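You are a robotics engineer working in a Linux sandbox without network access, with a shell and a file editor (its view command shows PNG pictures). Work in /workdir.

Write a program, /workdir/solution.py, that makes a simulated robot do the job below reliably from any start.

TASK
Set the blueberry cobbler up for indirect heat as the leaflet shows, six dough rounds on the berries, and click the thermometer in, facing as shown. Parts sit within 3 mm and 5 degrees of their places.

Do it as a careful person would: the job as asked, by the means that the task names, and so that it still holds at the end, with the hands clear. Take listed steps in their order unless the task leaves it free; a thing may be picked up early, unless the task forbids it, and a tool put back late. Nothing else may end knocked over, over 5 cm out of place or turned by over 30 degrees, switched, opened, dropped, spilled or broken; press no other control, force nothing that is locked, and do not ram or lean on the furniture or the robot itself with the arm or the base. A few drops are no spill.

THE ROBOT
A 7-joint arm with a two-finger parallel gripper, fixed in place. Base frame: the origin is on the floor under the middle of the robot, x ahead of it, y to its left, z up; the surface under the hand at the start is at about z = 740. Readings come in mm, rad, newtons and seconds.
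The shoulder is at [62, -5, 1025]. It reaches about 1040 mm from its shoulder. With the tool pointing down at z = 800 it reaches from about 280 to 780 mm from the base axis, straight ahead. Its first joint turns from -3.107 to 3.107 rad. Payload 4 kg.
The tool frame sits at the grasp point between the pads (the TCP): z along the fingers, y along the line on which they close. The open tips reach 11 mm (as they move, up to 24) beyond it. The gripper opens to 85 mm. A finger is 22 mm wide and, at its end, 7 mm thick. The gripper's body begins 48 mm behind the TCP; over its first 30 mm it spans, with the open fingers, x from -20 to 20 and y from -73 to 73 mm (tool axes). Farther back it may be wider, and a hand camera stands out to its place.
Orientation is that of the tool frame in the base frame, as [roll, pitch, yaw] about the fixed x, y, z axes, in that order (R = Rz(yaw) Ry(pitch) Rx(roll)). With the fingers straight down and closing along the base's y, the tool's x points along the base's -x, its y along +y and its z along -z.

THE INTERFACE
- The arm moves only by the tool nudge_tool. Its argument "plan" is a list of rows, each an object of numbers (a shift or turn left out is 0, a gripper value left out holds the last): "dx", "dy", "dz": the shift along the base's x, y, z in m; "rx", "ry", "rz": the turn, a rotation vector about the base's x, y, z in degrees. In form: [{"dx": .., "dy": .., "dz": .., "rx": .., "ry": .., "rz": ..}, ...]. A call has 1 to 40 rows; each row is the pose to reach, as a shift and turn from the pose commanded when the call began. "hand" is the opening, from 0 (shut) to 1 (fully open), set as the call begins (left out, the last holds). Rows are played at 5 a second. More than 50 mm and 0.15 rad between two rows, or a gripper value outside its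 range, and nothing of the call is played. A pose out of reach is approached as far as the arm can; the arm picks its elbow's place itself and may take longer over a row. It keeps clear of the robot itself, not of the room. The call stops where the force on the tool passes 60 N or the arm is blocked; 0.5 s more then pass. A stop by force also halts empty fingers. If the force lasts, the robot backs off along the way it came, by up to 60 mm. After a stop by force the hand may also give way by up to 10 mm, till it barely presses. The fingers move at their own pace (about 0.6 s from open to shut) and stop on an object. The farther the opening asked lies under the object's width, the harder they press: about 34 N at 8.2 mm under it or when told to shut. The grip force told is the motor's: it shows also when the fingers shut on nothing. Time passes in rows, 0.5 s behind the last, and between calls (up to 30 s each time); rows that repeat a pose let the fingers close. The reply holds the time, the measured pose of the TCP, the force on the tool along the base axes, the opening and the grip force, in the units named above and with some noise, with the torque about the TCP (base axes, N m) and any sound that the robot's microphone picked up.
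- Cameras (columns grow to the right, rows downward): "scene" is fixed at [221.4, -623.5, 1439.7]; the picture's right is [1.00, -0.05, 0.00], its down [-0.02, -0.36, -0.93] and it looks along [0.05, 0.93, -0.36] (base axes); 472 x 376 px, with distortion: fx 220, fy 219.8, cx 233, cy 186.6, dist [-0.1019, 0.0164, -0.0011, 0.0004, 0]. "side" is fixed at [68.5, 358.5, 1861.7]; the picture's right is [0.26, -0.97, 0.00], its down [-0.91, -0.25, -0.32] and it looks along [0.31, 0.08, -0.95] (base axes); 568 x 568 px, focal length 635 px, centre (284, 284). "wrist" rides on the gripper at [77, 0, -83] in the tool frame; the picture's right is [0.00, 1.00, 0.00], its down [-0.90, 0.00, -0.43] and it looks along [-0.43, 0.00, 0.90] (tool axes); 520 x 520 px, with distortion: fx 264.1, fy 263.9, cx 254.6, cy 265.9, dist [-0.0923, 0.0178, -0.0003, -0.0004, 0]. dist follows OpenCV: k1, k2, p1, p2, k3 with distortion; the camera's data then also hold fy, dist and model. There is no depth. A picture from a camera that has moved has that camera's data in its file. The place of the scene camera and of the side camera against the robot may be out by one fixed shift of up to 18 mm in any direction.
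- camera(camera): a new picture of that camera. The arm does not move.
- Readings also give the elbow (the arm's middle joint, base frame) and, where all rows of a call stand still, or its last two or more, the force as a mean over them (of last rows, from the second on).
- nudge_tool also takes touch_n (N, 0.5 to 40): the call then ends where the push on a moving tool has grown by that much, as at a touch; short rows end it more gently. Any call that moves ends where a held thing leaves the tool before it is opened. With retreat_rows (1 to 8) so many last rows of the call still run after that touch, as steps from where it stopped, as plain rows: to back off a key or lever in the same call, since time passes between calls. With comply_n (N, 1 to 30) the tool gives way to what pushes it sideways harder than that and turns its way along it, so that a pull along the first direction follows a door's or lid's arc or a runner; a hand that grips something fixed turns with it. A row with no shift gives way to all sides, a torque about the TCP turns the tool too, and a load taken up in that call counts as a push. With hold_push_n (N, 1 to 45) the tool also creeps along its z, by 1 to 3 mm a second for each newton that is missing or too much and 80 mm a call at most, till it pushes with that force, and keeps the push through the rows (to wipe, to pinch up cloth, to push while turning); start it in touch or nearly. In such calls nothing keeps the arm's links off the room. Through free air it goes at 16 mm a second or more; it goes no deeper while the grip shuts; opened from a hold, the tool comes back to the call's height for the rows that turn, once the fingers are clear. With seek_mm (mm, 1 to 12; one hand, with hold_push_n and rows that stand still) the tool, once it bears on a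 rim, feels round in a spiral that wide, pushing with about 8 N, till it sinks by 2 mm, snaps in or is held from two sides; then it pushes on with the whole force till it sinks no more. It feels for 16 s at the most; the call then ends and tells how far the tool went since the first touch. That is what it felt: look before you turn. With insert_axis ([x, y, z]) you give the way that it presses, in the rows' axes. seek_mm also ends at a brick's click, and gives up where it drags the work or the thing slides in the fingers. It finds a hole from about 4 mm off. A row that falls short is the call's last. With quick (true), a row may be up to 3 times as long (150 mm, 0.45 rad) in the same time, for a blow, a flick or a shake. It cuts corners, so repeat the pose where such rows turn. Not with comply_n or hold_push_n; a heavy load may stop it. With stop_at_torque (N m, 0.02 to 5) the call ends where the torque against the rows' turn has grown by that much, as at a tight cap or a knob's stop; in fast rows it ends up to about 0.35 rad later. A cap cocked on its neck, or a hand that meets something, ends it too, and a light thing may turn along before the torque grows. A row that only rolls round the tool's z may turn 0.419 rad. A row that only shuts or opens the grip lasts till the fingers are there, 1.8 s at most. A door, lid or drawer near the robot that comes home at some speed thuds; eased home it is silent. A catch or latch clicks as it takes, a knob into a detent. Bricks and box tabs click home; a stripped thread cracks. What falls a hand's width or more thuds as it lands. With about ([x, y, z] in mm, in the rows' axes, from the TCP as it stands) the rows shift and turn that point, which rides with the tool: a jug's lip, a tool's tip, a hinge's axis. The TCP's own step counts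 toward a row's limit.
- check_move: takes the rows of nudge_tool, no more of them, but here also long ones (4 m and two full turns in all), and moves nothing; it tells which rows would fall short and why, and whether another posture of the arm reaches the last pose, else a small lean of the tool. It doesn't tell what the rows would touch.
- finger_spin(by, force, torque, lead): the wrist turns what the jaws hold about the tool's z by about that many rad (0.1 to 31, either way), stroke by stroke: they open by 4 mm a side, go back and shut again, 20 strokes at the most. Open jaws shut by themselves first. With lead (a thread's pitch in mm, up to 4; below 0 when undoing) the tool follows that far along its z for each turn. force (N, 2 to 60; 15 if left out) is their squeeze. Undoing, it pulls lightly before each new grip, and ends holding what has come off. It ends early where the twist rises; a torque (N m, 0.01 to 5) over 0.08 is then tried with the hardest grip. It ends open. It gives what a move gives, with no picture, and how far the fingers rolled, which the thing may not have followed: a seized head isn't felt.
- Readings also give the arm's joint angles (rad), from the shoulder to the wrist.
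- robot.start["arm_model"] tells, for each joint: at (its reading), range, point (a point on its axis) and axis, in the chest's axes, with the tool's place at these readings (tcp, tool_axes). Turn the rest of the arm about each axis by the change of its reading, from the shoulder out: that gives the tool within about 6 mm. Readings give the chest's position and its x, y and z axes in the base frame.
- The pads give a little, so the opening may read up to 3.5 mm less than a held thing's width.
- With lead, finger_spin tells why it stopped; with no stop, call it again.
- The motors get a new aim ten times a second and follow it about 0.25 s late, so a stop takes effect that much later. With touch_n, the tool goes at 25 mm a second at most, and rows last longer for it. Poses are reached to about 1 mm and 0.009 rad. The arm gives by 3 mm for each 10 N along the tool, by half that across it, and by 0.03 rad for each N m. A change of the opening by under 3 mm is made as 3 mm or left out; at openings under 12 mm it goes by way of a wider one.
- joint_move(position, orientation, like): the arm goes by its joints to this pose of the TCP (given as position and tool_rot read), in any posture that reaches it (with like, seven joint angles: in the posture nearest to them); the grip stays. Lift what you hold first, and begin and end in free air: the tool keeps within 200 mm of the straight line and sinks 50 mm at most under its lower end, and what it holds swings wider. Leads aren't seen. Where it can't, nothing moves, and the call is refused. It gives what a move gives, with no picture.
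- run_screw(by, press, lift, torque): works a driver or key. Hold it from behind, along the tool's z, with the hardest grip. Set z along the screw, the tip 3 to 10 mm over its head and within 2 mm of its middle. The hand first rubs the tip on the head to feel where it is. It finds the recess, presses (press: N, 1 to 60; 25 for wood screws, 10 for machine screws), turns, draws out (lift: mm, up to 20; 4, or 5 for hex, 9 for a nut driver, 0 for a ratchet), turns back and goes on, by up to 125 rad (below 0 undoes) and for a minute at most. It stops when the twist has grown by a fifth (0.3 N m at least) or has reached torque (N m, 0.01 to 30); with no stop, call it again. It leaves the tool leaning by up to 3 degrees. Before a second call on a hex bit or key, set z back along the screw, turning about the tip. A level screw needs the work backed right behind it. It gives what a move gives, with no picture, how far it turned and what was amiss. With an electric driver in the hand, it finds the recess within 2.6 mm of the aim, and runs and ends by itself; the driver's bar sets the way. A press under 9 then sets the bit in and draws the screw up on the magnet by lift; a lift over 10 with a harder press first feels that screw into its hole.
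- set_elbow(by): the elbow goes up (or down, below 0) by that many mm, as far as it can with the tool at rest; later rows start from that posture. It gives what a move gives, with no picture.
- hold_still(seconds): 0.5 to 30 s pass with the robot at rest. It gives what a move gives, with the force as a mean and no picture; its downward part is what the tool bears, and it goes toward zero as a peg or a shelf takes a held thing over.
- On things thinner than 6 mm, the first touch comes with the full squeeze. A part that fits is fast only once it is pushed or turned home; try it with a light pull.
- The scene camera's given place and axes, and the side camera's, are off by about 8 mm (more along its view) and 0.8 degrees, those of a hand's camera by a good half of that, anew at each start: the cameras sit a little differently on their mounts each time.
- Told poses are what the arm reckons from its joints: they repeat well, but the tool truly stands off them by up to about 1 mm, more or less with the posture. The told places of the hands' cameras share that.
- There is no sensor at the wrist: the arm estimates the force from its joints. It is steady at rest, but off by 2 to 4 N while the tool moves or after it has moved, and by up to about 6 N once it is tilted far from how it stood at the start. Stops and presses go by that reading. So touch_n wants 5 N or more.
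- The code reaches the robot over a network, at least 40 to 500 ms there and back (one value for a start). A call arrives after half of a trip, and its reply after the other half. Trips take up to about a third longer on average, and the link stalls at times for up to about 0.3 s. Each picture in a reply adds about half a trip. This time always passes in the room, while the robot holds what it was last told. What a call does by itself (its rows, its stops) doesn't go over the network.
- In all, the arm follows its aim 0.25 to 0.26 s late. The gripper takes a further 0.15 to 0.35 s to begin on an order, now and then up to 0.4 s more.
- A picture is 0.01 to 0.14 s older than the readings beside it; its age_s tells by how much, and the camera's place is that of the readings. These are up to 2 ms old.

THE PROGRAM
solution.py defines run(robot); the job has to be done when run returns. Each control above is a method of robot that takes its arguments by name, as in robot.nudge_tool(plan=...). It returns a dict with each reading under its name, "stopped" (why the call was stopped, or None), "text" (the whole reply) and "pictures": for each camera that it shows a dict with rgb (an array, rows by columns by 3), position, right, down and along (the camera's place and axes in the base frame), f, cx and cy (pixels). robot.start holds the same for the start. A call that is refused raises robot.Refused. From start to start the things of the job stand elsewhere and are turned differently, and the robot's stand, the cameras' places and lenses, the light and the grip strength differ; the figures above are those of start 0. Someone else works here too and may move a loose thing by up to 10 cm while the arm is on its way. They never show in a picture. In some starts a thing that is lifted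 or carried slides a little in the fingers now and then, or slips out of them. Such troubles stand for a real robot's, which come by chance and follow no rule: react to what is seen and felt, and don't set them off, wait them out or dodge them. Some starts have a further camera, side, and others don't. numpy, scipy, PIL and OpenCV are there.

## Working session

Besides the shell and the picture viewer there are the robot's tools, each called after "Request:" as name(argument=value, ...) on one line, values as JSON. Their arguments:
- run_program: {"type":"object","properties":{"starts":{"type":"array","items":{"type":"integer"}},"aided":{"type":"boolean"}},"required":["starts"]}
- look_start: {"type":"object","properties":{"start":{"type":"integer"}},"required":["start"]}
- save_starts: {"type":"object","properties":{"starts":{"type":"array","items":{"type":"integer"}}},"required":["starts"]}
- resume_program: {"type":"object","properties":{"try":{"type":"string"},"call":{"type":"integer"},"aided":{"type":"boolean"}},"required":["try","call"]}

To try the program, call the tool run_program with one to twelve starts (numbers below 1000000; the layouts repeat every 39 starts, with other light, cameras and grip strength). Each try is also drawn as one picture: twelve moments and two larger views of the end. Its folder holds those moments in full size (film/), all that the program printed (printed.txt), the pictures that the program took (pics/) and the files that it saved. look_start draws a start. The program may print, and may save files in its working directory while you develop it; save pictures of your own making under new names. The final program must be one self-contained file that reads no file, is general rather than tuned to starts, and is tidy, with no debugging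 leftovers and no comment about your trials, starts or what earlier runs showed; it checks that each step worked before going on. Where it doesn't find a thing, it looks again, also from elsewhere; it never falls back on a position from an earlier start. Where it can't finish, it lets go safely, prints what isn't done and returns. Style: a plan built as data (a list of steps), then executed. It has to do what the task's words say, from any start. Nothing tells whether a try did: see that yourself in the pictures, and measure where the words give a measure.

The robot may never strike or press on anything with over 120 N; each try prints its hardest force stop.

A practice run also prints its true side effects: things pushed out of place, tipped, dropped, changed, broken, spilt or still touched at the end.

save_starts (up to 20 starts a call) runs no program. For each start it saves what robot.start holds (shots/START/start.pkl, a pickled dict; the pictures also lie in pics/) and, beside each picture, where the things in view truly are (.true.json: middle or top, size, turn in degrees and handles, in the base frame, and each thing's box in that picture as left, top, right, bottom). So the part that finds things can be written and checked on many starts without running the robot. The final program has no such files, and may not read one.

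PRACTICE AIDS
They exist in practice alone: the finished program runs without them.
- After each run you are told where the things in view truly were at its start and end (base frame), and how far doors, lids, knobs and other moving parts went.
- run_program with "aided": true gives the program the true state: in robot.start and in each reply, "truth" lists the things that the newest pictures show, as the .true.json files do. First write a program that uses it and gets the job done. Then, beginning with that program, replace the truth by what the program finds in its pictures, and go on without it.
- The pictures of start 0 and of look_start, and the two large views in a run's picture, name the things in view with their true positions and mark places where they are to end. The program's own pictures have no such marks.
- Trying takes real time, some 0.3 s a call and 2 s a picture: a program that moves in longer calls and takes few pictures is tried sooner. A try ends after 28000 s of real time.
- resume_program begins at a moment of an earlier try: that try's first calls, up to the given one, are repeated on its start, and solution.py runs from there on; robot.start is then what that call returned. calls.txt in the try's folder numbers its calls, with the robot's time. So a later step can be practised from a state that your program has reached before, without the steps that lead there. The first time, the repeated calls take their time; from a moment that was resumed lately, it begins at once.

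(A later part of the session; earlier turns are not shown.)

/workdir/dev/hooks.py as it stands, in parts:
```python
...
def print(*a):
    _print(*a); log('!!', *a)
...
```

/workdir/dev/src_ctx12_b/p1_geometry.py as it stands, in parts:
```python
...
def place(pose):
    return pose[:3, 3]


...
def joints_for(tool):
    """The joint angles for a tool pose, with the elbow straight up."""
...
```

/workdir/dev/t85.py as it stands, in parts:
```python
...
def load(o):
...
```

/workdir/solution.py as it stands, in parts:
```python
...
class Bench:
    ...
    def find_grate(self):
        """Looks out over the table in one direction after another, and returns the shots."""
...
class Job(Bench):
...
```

```bash
cd /workdir; cat > dev/r067.txt <<'E'
169 | 539 -450 177 | 552 -451 177 | 553 -451 177 | 553 -451 -3 | 608 -481 499 -421 555 -422 611 -426 497 -477 552 -479 | 412 -366 178
170 | 357 -444 177 | 371 -445 -3 | 371 -445 -3 | 372 -444 177 | 372 -416 315 -470 426 -475 429 -420 316 -414 369 -472 | 231 -359 177
171 | 452 -446 -178 | 465 -446 -178 | 466 -445 2 | 466 -445 2 | 467 -473 408 -420 464 -418 411 -476 523 -472 520 -414 | 318 -373 -177
172 | 709 -54 -135 | 720 -45 -135 | 720 -44 -135 | 719 -45 45 | 739 -65 661 -64 740 16 701 -26 780 -25 699 -104 | 562 -90 -135
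173 | 452 -440 176 | 467 -442 -4 | 467 -441 176 | 466 -441 -4 | 408 -466 524 -417 467 -413 464 -469 412 -408 521 -472 | 328 -353 176
174 | 540 480 -88 | 540 493 92 | 539 493 92 | 539 494 92 | 510 492 509 549 513 436 568 495 570 439 565 551 | 466 346 -87
175 | 579 496 -93 | 580 510 87 | 581 511 -93 | 580 511 87 | 604 454 611 565 554 513 549 456 607 509 556 569 | 494 370 -93
176 | 640 135 -92 | 642 148 -92 | 642 149 -92 | 641 148 88 | 667 91 671 202 614 149 669 147 611 93 615 205 | 557 7 -92
177 | 732 -23 -135 | 742 -15 -135 | 742 -14 -136 | 742 -13 -135 | 763 44 802 5 721 7 722 -73 761 -33 683 -32 | 584 -59 -136
178 | 486 443 -88 | 486 458 91 | 486 458 -88 | 486 458 -88 | 459 456 511 514 458 513 515 457 516 402 459 401 | 412 311 -88
E
python3 dev/chk.py < dev/r067.txt; head -70 runs/067_start174/calls.txt | tr '\n' ';'; echo; ls runs/067_start174 runs/067_start174/pics | head -40; cat src/p4_arm.py
```

```text
169 shield 1.0 a0 trivet 0.3 a0 dish 0.3 a0 (on trivet 0.0) rounds max 1.9 (in dish 1.7) thermo 1.0 a1
170 shield 0.3 a0 trivet 0.3 a0 dish 1.3 a0 (on trivet 1.4) rounds max 1.4 (in dish 1.8) thermo 0.4 a0
171 shield 1.1 a0 trivet 0.5 a0 dish 0.5 a0 (on trivet 0.0) rounds max 1.9 (in dish 1.5) thermo 0.9 a1
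172 shield 1.4 a0 trivet 1.1 a0 dish 0.9 a0 (on trivet 1.4) rounds max 2.5 (in dish 2.0) thermo 1.2 a0
173 shield 1.5 a0 trivet 1.0 a0 dish 0.0 a0 (on trivet 1.0) rounds max 1.4 (in dish 1.4) thermo 0.7 a0
174 shield 1.1 a0 trivet 1.1 a0 dish 0.5 a0 (on trivet 1.0) rounds max 1.8 (in dish 1.4) thermo 1.0 a1
175 shield 0.3 a0 trivet 1.6 a0 dish 1.1 a0 (on trivet 1.0) rounds max 2.7 (in dish 2.0) thermo 0.4 a0
176 shield 1.8 a0 trivet 1.5 a0 dish 1.1 a0 (on trivet 1.4) rounds max 2.1 (in dish 1.0) thermo 0.6 a0
177 shield 1.9 a0 trivet 0.9 a-1 dish 0.1 a0 (on trivet 1.0) rounds max 2.6 (in dish 2.7) thermo 1.3 a-1
178 shield 1.1 a-1 trivet 1.1 a0 dish 1.1 a0 (on trivet 0.0) rounds max 2.6 (in dish 2.2) thermo 1.3 a0
1 1.7 s joint_move;2 3.3 s joint_move;3 4.9 s joint_move;4 6.4 s joint_move;5 7.9 s joint_move;6 9.4 s joint_move;7 13.2 s joint_move;8 13.6 s camera;9 18.8 s joint_move;10 19.2 s camera;11 22.2 s joint_move;12 22.6 s camera;13 28.7 s joint_move;14 29.1 s camera;15 34.0 s joint_move;16 34.3 s camera;17 36.5 s joint_move;18 36.8 s camera;19 41.6 s joint_move;20 41.9 s camera;21 44.8 s joint_move;22 45.1 s camera;23 47.7 s joint_move;24 48.0 s camera;25 68.5 s joint_move;26 68.9 s camera;27 71.7 s nudge_tool;28 75.3 s joint_move;29 75.6 s camera;30 78.2 s nudge_tool;31 78.5 s camera;32 80.8 s nudge_tool;33 83.0 s nudge_tool;34 85.7 s nudge_tool;35 86.0 s camera;36 91.9 s nudge_tool;37 93.3 s nudge_tool;38 93.6 s camera;39 95.9 s nudge_tool;40 97.1 s nudge_tool;41 99.1 s nudge_tool;42 101.4 s nudge_tool;43 103.4 s nudge_tool;44 107.0 s joint_move;45 107.3 s camera;46 111.3 s joint_move;47 111.6 s camera;48 115.1 s nudge_tool;49 119.7 s joint_move;50 120.0 s camera;51 122.5 s nudge_tool;52 122.9 s camera;53 125.2 s nudge_tool;54 127.0 s nudge_tool;55 129.7 s nudge_tool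;56 130.0 s camera;57 135.9 s nudge_tool;58 137.3 s nudge_tool;59 137.7 s camera;60 140.0 s nudge_tool;61 141.3 s nudge_tool;62 142.9 s nudge_tool;63 144.7 s nudge_tool;64 146.7 s nudge_tool;65 148.8 s nudge_tool;66 149.1 s camera;67 150.6 s nudge_tool;68 151.0 s camera;69 154.4 s joint_move;70 154.7 s camera;
runs/067_start174:
calls.txt
film
film.png
pics
printed.txt
solution.py

runs/067_start174/pics:
000_scene.json
000_scene.png
000_side.json
000_side.png
000_wrist.json
000_wrist.png
010_wrist.json
010_wrist.png
013_wrist.json
013_wrist.png
015_wrist.json
015_wrist.png
018_wrist.json
018_wrist.png
021_wrist.json
021_wrist.png
023_wrist.json
023_wrist.png
026_wrist.json
026_wrist.png
028_wrist.json
028_wrist.png
031_wrist.json
031_wrist.png
034_wrist.json
034_wrist.png
038_wrist.json
038_wrist.png
040_wrist.json
040_wrist.png
045_wrist.json


# ---------------------------------------------------------------------------------------------------- the arm

class Trouble(Exception):
    """Something didn't go as planned. The step may be tried again."""


MISHAPS = Trouble, ValueError, IndexError, cv2.error  # The latter come of sums that fail on a poor picture.
ROW_KEYS = "dx", "dy", "dz", "rx", "ry", "rz"
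ROWS_A_SECOND, MOST_ROWS, TURN_SPEED = 5, 40, 38.


class Arm:
    def __init__(self, robot):
        self.robot = robot
        self.mount = None
        self.clicked = False
        self.read(robot.start)

    def read(self, reply):
        self.reply = reply
        self.pose = shift(*reply["position"])
        self.pose[:3, :3] = Rotation.from_euler("xyz", reply["tool_rot"]).as_matrix()
        self.joints = vec(*reply["joint angles"])
        self.opening = reply["opening"]
        self.clicked |= bool(re.search(r"^heard.*(snap|click)", reply["text"], re.MULTILINE))

    def shoot(self):
        reply = self.robot.camera(camera="wrist")
        shot = Shot(reply["pictures"]["wrist"], self.opening, self.mount)
        dev_shot(self, reply, shot)  #dev
        return shot

    def nudge(self, poses, **options):
        """Plays the poses as rows and tells whether they ran to their end."""
        rows = [np.r_[(place(pose) - place(self.pose)) / 1000, rotation_between(self.pose, pose)] for pose in poses]
        try:
            self.read(self.robot.nudge_tool(plan=[dict(zip(ROW_KEYS, map(float, row))) for row in rows], **options))
        except self.robot.Refused as refusal:
            raise Trouble(f"a move was refused ({refusal})") from refusal
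        dev_nudge(self, poses, options)  #dev
        return not self.reply["stopped"] and "out of reach" not in self.reply["text"]

    def follow(self, poses, speed=200., **options):
        """Goes through the poses, starting and stopping gently, and tells whether it got to the last."""
        poses = [self.pose, *poses]
        legs = [gap(a, b) for a, b in zip(poses, poses[1:])]
        clock = np.cumsum([0] + [max(length / speed, angle / TURN_SPEED, 1e-3) for length, angle in legs])
        needed = 1.5 * ROWS_A_SECOND * clock[-1]
        calls = int(np.ceil(needed / (MOST_ROWS - 1)))
        beats = np.linspace(0, 1, int(np.ceil(needed / calls)) + 1)[1:]
        for call in range(calls):
            times = (call + beats ** 2 * (3 - 2 * beats)) / calls * clock[-1]
            marks = np.minimum(np.interp(times, clock, range(len(poses))), len(legs) - 1e-9)
            rows = [blend(poses[int(mark)], poses[int(mark) + 1], mark % 1) for mark in marks]
            if not self.nudge(rows + rows[-1:], **options):
                return False
        return True

    def go(self, *poses, speed=200., **options):
        if not self.follow(poses, speed, **options):
            raise Trouble(f"the arm stopped short ({self.reply['stopped'] or 'out of reach'})")

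    def swing(self, goal):
        """Goes by the joints to the posture with the elbow straight up."""
        joints = joints_for(goal)
        angles = Rotation.from_matrix(goal[:3, :3]).as_euler("xyz")
        try:
            self.read(self.robot.joint_move(position=place(goal).tolist(), orientation=angles.tolist(),
                                            like=joints.tolist()))
        except self.robot.Refused:
            log("joint_move refused", place(goal), joints)  #dev
            self.go(*[tool_at(q) for q in np.linspace(self.joints, joints, 30)[1:]])
        if gap(self.pose, goal)[0] > 15:
            raise Trouble("the arm didn't get where it was sent")

    def set_opening(self, opening):
        """The fingers may halt at a first touch. From too near their aim, they only get there by way of a wider one."""
        for _ in range(4):
            if self.nudge([self.pose] * 3, hand=opening / FULL_OPENING):
                break
            if .8 < self.opening - opening < 3.5:
                self.nudge([self.pose] * 3, hand=(self.opening + 4) / FULL_OPENING)
```

View /workdir/runs/067_start174/film.png

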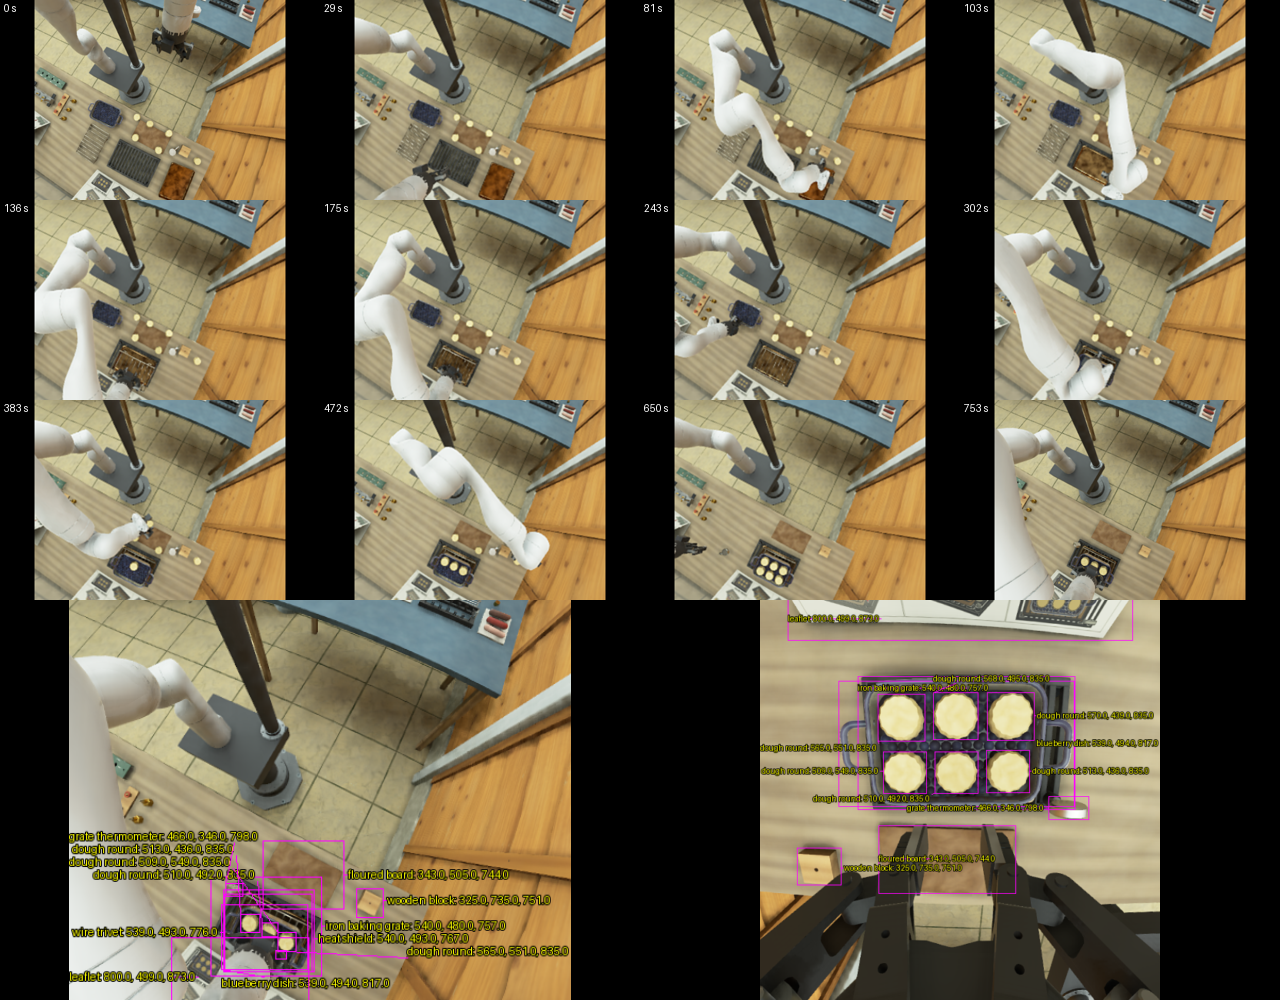

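```bash
cd /workdir; cat > dev/x_first.py <<'E'

def run(robot):
    job = Job(robot); print('start', place(job.arm.pose).round(), job.arm.joints.round(2), robot.start.get('elbow'))
    _read = job.arm.read
    def read(reply):
        _read(reply); print('  ->', repr(reply['text'][:420]))
    job.arm.read = read
    _swing = job.arm.swing
    def swing(goal):
        print('goal', place(goal).round(), joints_for(goal).round(2)); _swing(goal)
    job.arm.swing = swing
    for _ in range(8):
        try: job.find_grate(); break
        except Trouble as t: print('!!', t)
E
python3 build.py exp dev/x_first.py; grep -n "def joints_for" -A32 src/p1_geometry.py
```

```text
124:def joints_for(tool):
125-    """The joint angles for a tool pose, with the elbow straight up."""
126-    w = place(tool) - WRIST_TO_TCP * tool[:3, 2] - SHOULDER
127-    q1 = np.arctan2(w[1], w[0])
128-    q4 = np.arccos(np.clip((w @ w - UPPER_ARM ** 2 - FOREARM ** 2) / (2 * UPPER_ARM * FOREARM), -1, 1))
129-    q2 = np.arctan2(np.hypot(w[0], w[1]), w[2]) - np.arctan2(FOREARM * np.sin(q4), UPPER_ARM + FOREARM * np.cos(q4))
130-    m = (turn("z", np.degrees(q1)) @ turn("y", np.degrees(q2 + q4))).T @ tool @ turn("z", 180)
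131-    return vec(q1, q2, 0, q4, -np.arctan2(m[1, 2], m[0, 2]), np.arccos(np.clip(m[2, 2], -1, 1)),
132-               -np.arctan2(m[2, 1], -m[2, 0]))
133-
134-
135-def tool_at(joints):
136-    q = np.degrees(joints)
137-    return (shift(*SHOULDER) @ turn("z", q[0]) @ turn("y", q[1]) @ shift(z=UPPER_ARM) @ turn("z", -q[2])
138-            @ turn("y", q[3]) @ shift(z=FOREARM) @ turn("z", -q[4]) @ turn("y", q[5]) @ turn("z", 180 - q[6])
139-            @ shift(z=WRIST_TO_TCP))
140-
141-
142-def ease(tool):
143-    """How far, in rad, the arm stays from the ends of its comfortable range at this pose. Below 0: out of reach."""
144-    q = joints_for(tool)
145-    return min(q[3] - .4, 2.45 - q[3], 2.0 - abs(q[4]), q[5] - .2, 1.98 - q[5], 2.8 - abs(q[6]))
146-
147-
148-def hand(towards, lean=0.):
149-    """The tool pointing down with its camera on the side `towards`, the fingers leaning that way by `lean`."""
150-    return turn("z", towards) @ turn("y", -lean) @ turn("x", 180)
151-
152-
153-def fingertip(opening):
154-    """How far the fingertips reach beyond the TCP."""
155-    return 10.3 + 57.15 * (np.sqrt(1 - ((opening / 2 - 5) / 57.15) ** 2) - .755)
156-
```

Request:
run_program(starts=[174], aided=true)

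```text
start 174: the program ran to its end; ended at 15 s after 9 calls; force stops 0; side effects: none; picture: runs/068_start174/film.png
truly, at the start (base frame, mm): iron baking grate middle [540.0, 480.0, 757.0], turned -88.0 degrees; heat shield middle [528.0, 781.0, 750.0], turned -176.0 degrees; wire trivet middle [561.0, 186.0, 755.0], turned 180.0 degrees; blueberry dish middle [348.0, 174.0, 766.0], turned -85.0 degrees; dough round middle [271.0, 595.0, 756.0], turned -93.0 degrees; dough round middle [274.0, 460.0, 757.0], turned -145.0 degrees; dough round middle [274.0, 364.0, 750.0], turned -62.0 degrees; dough round middle [347.0, 837.0, 750.0], turned 62.0 degrees; dough round middle [392.0, 583.0, 758.0], turned -58.0 degrees; dough round middle [391.0, 418.0, 758.0], turned -70.0 degrees; grate thermometer middle [350.0, 675.0, 748.0], turned 66.0 degrees
truly, at the end (base frame, mm): iron baking grate middle [540.0, 480.0, 757.0], turned -88.0 degrees; heat shield middle [528.0, 781.0, 750.0], turned -176.0 degrees; wire trivet middle [561.0, 186.0, 755.0], turned 180.0 degrees; blueberry dish middle [348.0, 174.0, 766.0], turned -85.0 degrees; dough round middle [271.0, 595.0, 756.0], turned -93.0 degrees; dough round middle [274.0, 460.0, 757.0], turned -145.0 degrees; dough round middle [274.0, 364.0, 750.0], turned -62.0 degrees; dough round middle [347.0, 837.0, 750.0], turned 62.0 degrees; dough round middle [392.0, 583.0, 758.0], turned -58.0 degrees; dough round middle [391.0, 418.0, 758.0], turned -70.0 degrees; grate thermometer middle [350.0, 675.0, 748.0], turned 66.0 degrees; floured board middle [343.0, 505.0, 744.0], turned -90.0 degrees
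5, 0.0]\nft_torque: [0.24, -0.05, -0.07]\nopening: 85.2\ngripper_force: 0.0\njoint angles: [1.553, 0.244, -0.166, 1.496, 0.049, 1.333, 1.045]\nelbow: [67.0, 100.9, 1433.0]\nthe forearm leant on something, up to 20 N\nchest position: [-0.1, -0.0, 1024.7]\nchest axes: [[1.0, 0.0, 0.0], [0.0, 1.0, 0.0], [0.0, 0.0, 1.0]]\nstops so f'
!! the arm didn't get where it was sent
goal [ 175.  430. 1132.] [ 1.3  0.   0.   1.7  0.   1.  -0. ]
  -> 'time_s: 7.9\nposition: [18.4, 429.6, 1073.6]\ntool_rot: [3.068, -0.035, 2.719]\nwrist_force: [-1.8, -1.2, 1.0]\nft_torque: [0.26, -0.37, -0.04]\nopening: 85.2\ngripper_force: 0.0\njoint angles: [1.546, 0.239, -0.159, 1.501, 0.047, 1.325, 1.009]\nelbow: [68.3, 98.0, 1434.0]\nthe forearm leant on something, up to 22 N\nchest position: [-0.1, -0.0, 1024.7]\nchest axes: [[1.0, 0.0, 0.0], [0.0, 1.0, 0.0], [0.0, 0.0, 1.0]]\nstops so f'
!! the arm didn't get where it was sent
goal [ 175.  430. 1132.] [ 1.3  0.   0.   1.7  0.   1.  -0. ]
  -> 'time_s: 9.4\nposition: [24.8, 431.6, 1074.2]\ntool_rot: [3.057, -0.047, 2.655]\nwrist_force: [0.3, -3.2, -1.7]\nft_torque: [0.55, 0.06, -0.18]\nopening: 85.2\ngripper_force: 0.1\njoint angles: [1.536, 0.23, -0.15, 1.51, 0.044, 1.307, 0.962]\nelbow: [69.1, 95.0, 1435.1]\nthe forearm leant on something, up to 21 N\nchest position: [-0.1, -0.0, 1024.7]\nchest axes: [[1.0, 0.0, 0.0], [0.0, 1.0, 0.0], [0.0, 0.0, 1.0]]\nstops so far: '
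!! the arm didn't get where it was sent
goal [ 175.  430. 1132.] [ 1.3  0.   0.   1.7  0.   1.  -0. ]
  -> 'time_s: 11.1\nposition: [36.2, 433.7, 1076.9]\ntool_rot: [3.044, -0.071, 2.55]\nwrist_force: [-0.2, -1.8, 1.1]\nft_torque: [0.24, -0.07, 0.08]\nopening: 85.2\ngripper_force: 0.0\njoint angles: [1.518, 0.215, -0.134, 1.525, 0.033, 1.285, 0.892]\nelbow: [70.3, 88.1, 1436.0]\nthe forearm leant on something, up to 14 N\nchest position: [-0.1, -0.0, 1024.7]\nchest axes: [[1.0, 0.0, 0.0], [0.0, 1.0, 0.0], [0.0, 0.0, 1.0]]\nstops so fa'
!! the arm didn't get where it was sent
goal [ 175.  430. 1132.] [ 1.3  0.   0.   1.7  0.   1.  -0. ]
  -> 'time_s: 14.7\nposition: [175.2, 429.5, 1132.2]\ntool_rot: [3.138, -0.44, 1.311]\nwrist_force: [0.3, -1.3, -0.9]\nft_torque: [0.16, 0.04, 0.05]\nopening: 85.2\ngripper_force: 0.1\njoint angles: [1.353, 0.0, 0.045, 1.677, 0.002, 1.025, 0.003]\nelbow: [65.1, -0.8, 1446.0]\nthe forearm leant on something, up to 14 N\nchest position: [-0.1, -0.0, 1024.7]\nchest axes: [[1.0, 0.0, 0.0], [0.0, 1.0, 0.0], [0.0, 0.0, 1.0]]\nstops so far: '
```

```bash
cd /workdir; cut -c1-330 runs/068_start174/printed.txt | head -12; grep -rl "leant" runs/*/log.txt runs/*/printed.txt | head; grep -n "def dev_nudge" -A8 dev/hooks.py; python3 - <<'E'
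import json
for c in ('side','scene'):
    d=json.load(open(f'/workdir/runs/068_start174/pics/000_{c}.json')); print(c,d)
E
ls runs/068_start174/film
```

```text
start [ -27.  417. 1065.] [ 1.6  0.3 -0.2  1.5  0.1  1.4  1.3] [61.0, 120.1, 1428.1]
goal [ 175.  430. 1132.] [ 1.3  0.   0.   1.7  0.   1.  -0. ]
  -> 'time_s: 1.7\nposition: [-9.4, 424.6, 1068.1]\ntool_rot: [3.103, -0.004, 2.986]\nwrist_force: [0.3, 0.0, -0.8]\nft_torque: [-0.03, -0.12, -0.14]\nopening: 85.2\ngripper_force: 0.1\njoint angles: [1.588, 0.272, -0.199, 1.475, 0.063, 1.363, 1.197]\nelbow: [64.1, 112.0, 1430.1]\nchest position: [-0.1, -0.0, 1024.7]\nchest axes
!! the arm didn't get where it was sent
goal [ 175.  430. 1132.] [ 1.3  0.   0.   1.7  0.   1.  -0. ]
  -> 'time_s: 3.3\nposition: [-2.9, 427.5, 1069.7]\ntool_rot: [3.087, -0.015, 2.911]\nwrist_force: [0.6, -1.8, -1.5]\nft_torque: [0.23, 0.04, -0.07]\nopening: 85.2\ngripper_force: 0.1\njoint angles: [1.576, 0.262, -0.188, 1.485, 0.056, 1.344, 1.143]\nelbow: [65.2, 107.0, 1432.0]\nthe forearm leant on something, up to 14 N\nchest
!! the arm didn't get where it was sent
goal [ 175.  430. 1132.] [ 1.3  0.   0.   1.7  0.   1.  -0. ]
  -> 'time_s: 4.9\nposition: [5.8, 426.9, 1070.8]\ntool_rot: [3.086, -0.021, 2.831]\nwrist_force: [-1.2, -2.1, 0.6]\nft_torque: [0.4, -0.24, -0.06]\nopening: 85.2\ngripper_force: 0.0\njoint angles: [1.564, 0.253, -0.176, 1.491, 0.052, 1.342, 1.086]\nelbow: [66.1, 104.2, 1432.0]\nthe forearm leant on something, up to 15 N\nchest 
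!! the arm didn't get where it was sent
goal [ 175.  430. 1132.] [ 1.3  0.   0.   1.7  0.   1.  -0. ]
  -> 'time_s: 6.4\nposition: [13.1, 428.4, 1072.3]\ntool_rot: [3.077, -0.028, 2.77]\nwrist_force: [-0.6, -1.5, 0.0]\nft_torque: [0.24, -0.05, -0.07]\nopening: 85.2\ngripper_force: 0.0\njoint angles: [1.553, 0.244, -0.166, 1.496, 0.049, 1.333, 1.045]\nelbow: [67.0, 100.9, 1433.0]\nthe forearm leant on something, up to 20 N\nchest
runs/068_start174/log.txt
runs/068_start174/printed.txt
22:def dev_nudge(arm, poses, options):
23-    if arm.reply['elbow'][2] < 1080 and gap(poses[0], poses[-1])[0] > 30: log('    elbow', arm.reply['elbow'], arm.joints)
24-    r = arm.reply; heard = [l for l in r['text'].splitlines() if l.startswith('heard')]
25-    if r['stopped'] or heard or 'out of reach' in r['text']:
26-        log('    nudge', r['time_s'], str(r['stopped'])[:50], heard, 'reach!' * ('out of reach' in r['text']), gap(arm.pose, poses[-1]), r['wrist_force'], r['opening'], r['gripper_force'])
27-def true_of(thing, pose):
28-    key = {'heat shield': 'shield', 'dough round': 'round', 'grate': 'baking', 'block': 'stand'}.get(thing.name, thing.name)
29-    mid = apply(pose, {'thermometer': (15.5, 0, 0), 'leaflet': (0, 96, 132), 'grate': (0, 0, 17), 'dough round': (0, 0, 0)}.get(thing.name, (0, 0, thing.part.shape.size[2] / 2)))
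30-    L = [t for t in DEV['truth'] if key in t['name']]
side {'position': [249.8, 284.4, 1829.9], 'right': [0.6187, -0.7856, 0.0], 'down': [-0.7661, -0.6033, -0.2217], 'along': [0.1742, 0.1372, -0.9751], 'f': 606.5, 'cx': 284.0, 'cy': 284.0, 'age_s': 0.046}
scene {'position': [215.8, 497.8, 1421.9], 'right': [-0.4616, 0.8871, 0.0], 'down': [0.8748, 0.4552, -0.1659], 'along': [-0.1471, -0.0766, -0.9861], 'f': 191.4, 'cx': 233.0, 'cy': 186.6, 'fy': 191.3, 'dist': [-0.1019, 0.0164, -0.0011, 0.0004, 0], 'model': 'radial', 'age_s': 0.023}
00_0s.png
01_0s.png
02_6s.png
03_6s.png
04_6s.png
05_6s.png
06_15s.png
07_15s.png
08_15s.png
09_15s.png
10_15s.png
11_15s.png
```

View /workdir/runs/068_start174/film.png

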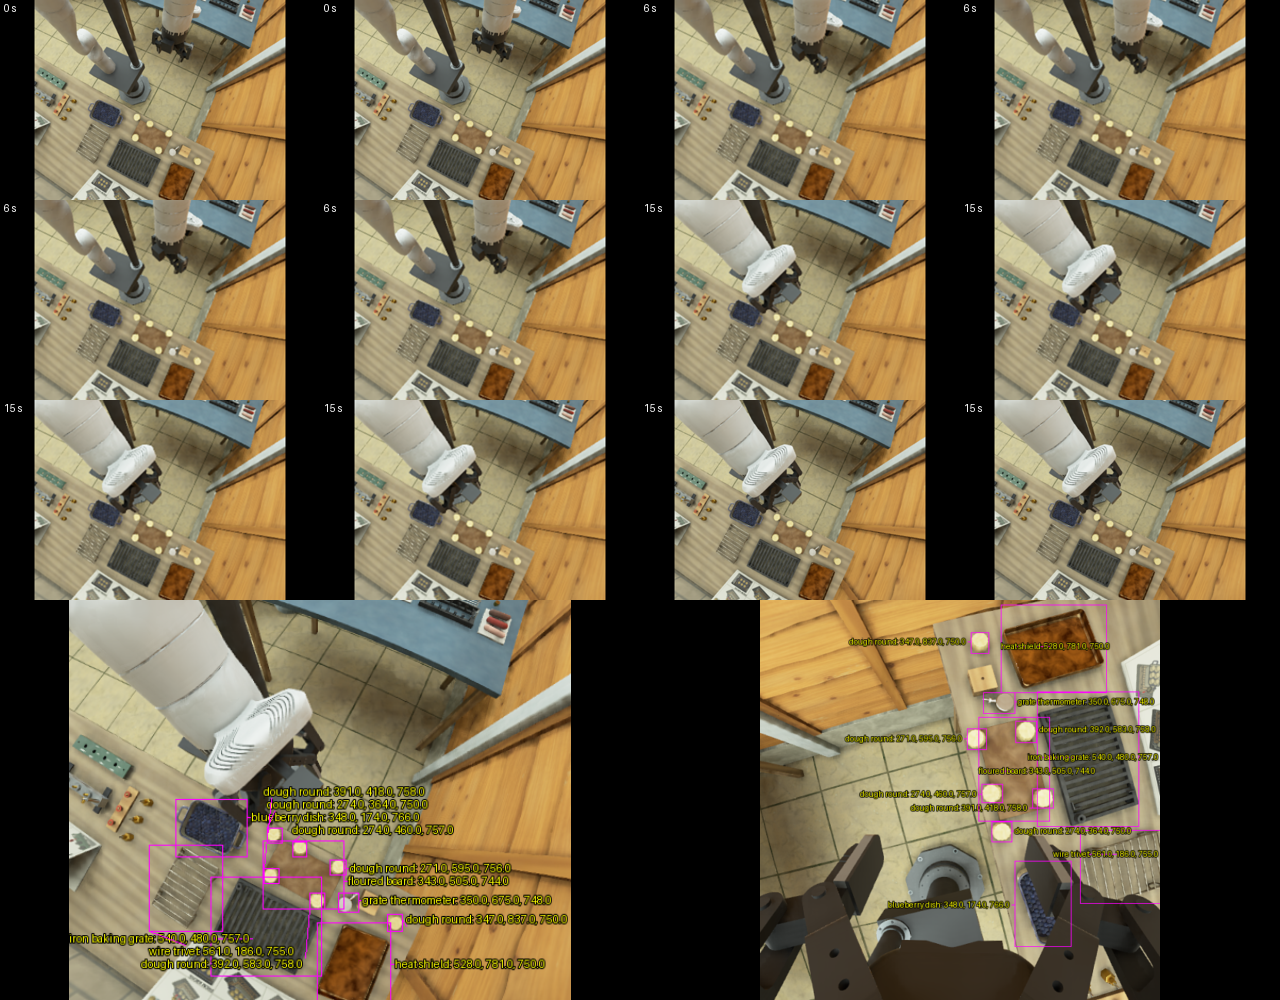

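View /workdir/runs/068_start174/pics/000_scene.png

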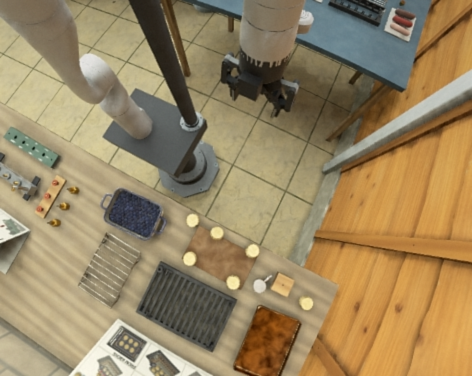

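```bash
cd /workdir; ls; ls src dev | head -100; cat build.py; wc -l src/*; cat dev/x_first.py
```

```text
build.py
dev
pics
runs
shots
solution.py
src
start0
dev:
a1.py
a2.py
a3.py
a4.py
base.py
beneath.pkl
bias.py
bias2.py
cal.pkl
cal.py
chk.py
collect.py
drops.py
e1.py
e12a.py
e12b.py
e12c.py
e12d.py
e12e.py
e12f.py
e12g.py
e2.py
e3.py
e4.py
e5.py
e6.py
e7.py
e90.py
e91.py
e92.py
ed.py
ends.pkl
final_047.py
final_051.py
final_054.py
final_056.py
final_067.py
holdfits.pkl
hooks.py
job.py
lib.py
lifts.pkl
lint.py
mounts.pkl
o1
o2
o2.txt
ovl.py
r054.txt
r055.txt
r056.txt
r057.txt
r067.txt
rect.py
rep.py
sheet0.png
sheet12.png
sheet24.png
sheet36.png
src_ctx10_a
src_ctx11_a
src_ctx12_a
src_ctx12_b
src_ctx6_start
src_ctx8_start
src_ctx9_a
survey.py
t1.py
t10.py
t100.py
t101.py
t102.py
t103.py
t104.py
t105.py
t106.py
t107.py
t108.py
t109.py
t11.py
t110.py
t111.py
t112.py
t113.py
t114.py
t115.py
t116.py
t117.py
t12.py
t13.py
t14.py
t15.py
t16.py
t17.py
t18.py
t19.py
t2.py
t20.py
t21.py
"""build.py [final] | [resume RUN AIM-PART]"""
import glob, sys, pickle
src = ''.join(open(f).read() for f in sorted(glob.glob('/workdir/src/p*.py')))
if 'final' in sys.argv:
    src = ''.join(l for l in src.splitlines(True) if not l.rstrip().endswith('#dev'))
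else:
    src += open('/workdir/dev/hooks.py').read()
    if 'resume' in sys.argv:
        f = open(f'/workdir/runs/{sys.argv[2]}/states.pkl', 'rb')
        while True:
            s = pickle.load(f)
            if sys.argv[3] in s['aim']: break
        src += 'RESUME = %r\n' % pickle.dumps(s)
        calls = [l.split() for l in open(f'/workdir/runs/{sys.argv[2]}/calls.txt')]
        print(s['aim'], s['t'], [c for c in calls if abs(float(c[1]) - s['t']) < 1])
if 'drops' in sys.argv: src += 'DROPS = %s\n' % sys.argv[sys.argv.index('drops') + 1]
if 'exp' in sys.argv: src += open(sys.argv[sys.argv.index('exp') + 1]).read()
compile(src, 'solution.py', 'exec')
open('/workdir/solution.py', 'w').write(src)
  162 src/p1_geometry.py
  516 src/p2_vision.py
   48 src/p2z_calib.py
   86 src/p3_room.py
   84 src/p4_arm.py
  125 src/p5_parts.py
  271 src/p6_looking.py
  610 src/p7_job.py
   45 src/p8_plan.py
 1947 total

def run(robot):
    job = Job(robot); print('start', place(job.arm.pose).round(), job.arm.joints.round(2), robot.start.get('elbow'))
    _read = job.arm.read
    def read(reply):
        _read(reply); print('  ->', repr(reply['text'][:420]))
    job.arm.read = read
    _swing = job.arm.swing
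    def swing(goal):
        print('goal', place(goal).round(), joints_for(goal).round(2)); _swing(goal)
    job.arm.swing = swing
    for _ in range(8):
        try: job.find_grate(); break
        except Trouble as t: print('!!', t)
```

```bash
cd /workdir; cat src/p4* 2>/dev/null || ls src
```

```text
# ---------------------------------------------------------------------------------------------------- the arm

class Trouble(Exception):
    """Something didn't go as planned. The step may be tried again."""


MISHAPS = Trouble, ValueError, IndexError, cv2.error  # The latter come of sums that fail on a poor picture.
ROW_KEYS = "dx", "dy", "dz", "rx", "ry", "rz"
ROWS_A_SECOND, MOST_ROWS, TURN_SPEED = 5, 40, 38.


class Arm:
    def __init__(self, robot):
        self.robot = robot
        self.mount = None
        self.clicked = False
        self.read(robot.start)

    def read(self, reply):
        self.reply = reply
        self.pose = shift(*reply["position"])
        self.pose[:3, :3] = Rotation.from_euler("xyz", reply["tool_rot"]).as_matrix()
        self.joints = vec(*reply["joint angles"])
        self.opening = reply["opening"]
        self.clicked |= bool(re.search(r"^heard.*(snap|click)", reply["text"], re.MULTILINE))

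    def shoot(self):
        reply = self.robot.camera(camera="wrist")
        shot = Shot(reply["pictures"]["wrist"], self.opening, self.mount)
        dev_shot(self, reply, shot)  #dev
        return shot

    def nudge(self, poses, **options):
        """Plays the poses as rows and tells whether they ran to their end."""
        rows = [np.r_[(place(pose) - place(self.pose)) / 1000, rotation_between(self.pose, pose)] for pose in poses]
        try:
            self.read(self.robot.nudge_tool(plan=[dict(zip(ROW_KEYS, map(float, row))) for row in rows], **options))
        except self.robot.Refused as refusal:
            raise Trouble(f"a move was refused ({refusal})") from refusal
        dev_nudge(self, poses, options)  #dev
        return not self.reply["stopped"] and "out of reach" not in self.reply["text"]

    def follow(self, poses, speed=200., **options):
        """Goes through the poses, starting and stopping gently, and tells whether it got to the last."""
        poses = [self.pose, *poses]
        legs = [gap(a, b) for a, b in zip(poses, poses[1:])]
        clock = np.cumsum([0] + [max(length / speed, angle / TURN_SPEED, 1e-3) for length, angle in legs])
        needed = 1.5 * ROWS_A_SECOND * clock[-1]
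        calls = int(np.ceil(needed / (MOST_ROWS - 1)))
        beats = np.linspace(0, 1, int(np.ceil(needed / calls)) + 1)[1:]
        for call in range(calls):
            times = (call + beats ** 2 * (3 - 2 * beats)) / calls * clock[-1]
            marks = np.minimum(np.interp(times, clock, range(len(poses))), len(legs) - 1e-9)
            rows = [blend(poses[int(mark)], poses[int(mark) + 1], mark % 1) for mark in marks]
            if not self.nudge(rows + rows[-1:], **options):
                return False
        return True

    def go(self, *poses, speed=200., **options):
        if not self.follow(poses, speed, **options):
            raise Trouble(f"the arm stopped short ({self.reply['stopped'] or 'out of reach'})")

    def swing(self, goal):
        """Goes by the joints to the posture with the elbow straight up."""
        joints = joints_for(goal)
        angles = Rotation.from_matrix(goal[:3, :3]).as_euler("xyz")
        try:
            self.read(self.robot.joint_move(position=place(goal).tolist(), orientation=angles.tolist(),
                                            like=joints.tolist()))
        except self.robot.Refused:
            log("joint_move refused", place(goal), joints)  #dev
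            self.go(*[tool_at(q) for q in np.linspace(self.joints, joints, 30)[1:]])
        if gap(self.pose, goal)[0] > 15:
            raise Trouble("the arm didn't get where it was sent")

    def set_opening(self, opening):
        """The fingers may halt at a first touch. From too near their aim, they only get there by way of a wider one."""
        for _ in range(4):
            if self.nudge([self.pose] * 3, hand=opening / FULL_OPENING):
                break
            if .8 < self.opening - opening < 3.5:
                self.nudge([self.pose] * 3, hand=(self.opening + 4) / FULL_OPENING)
```

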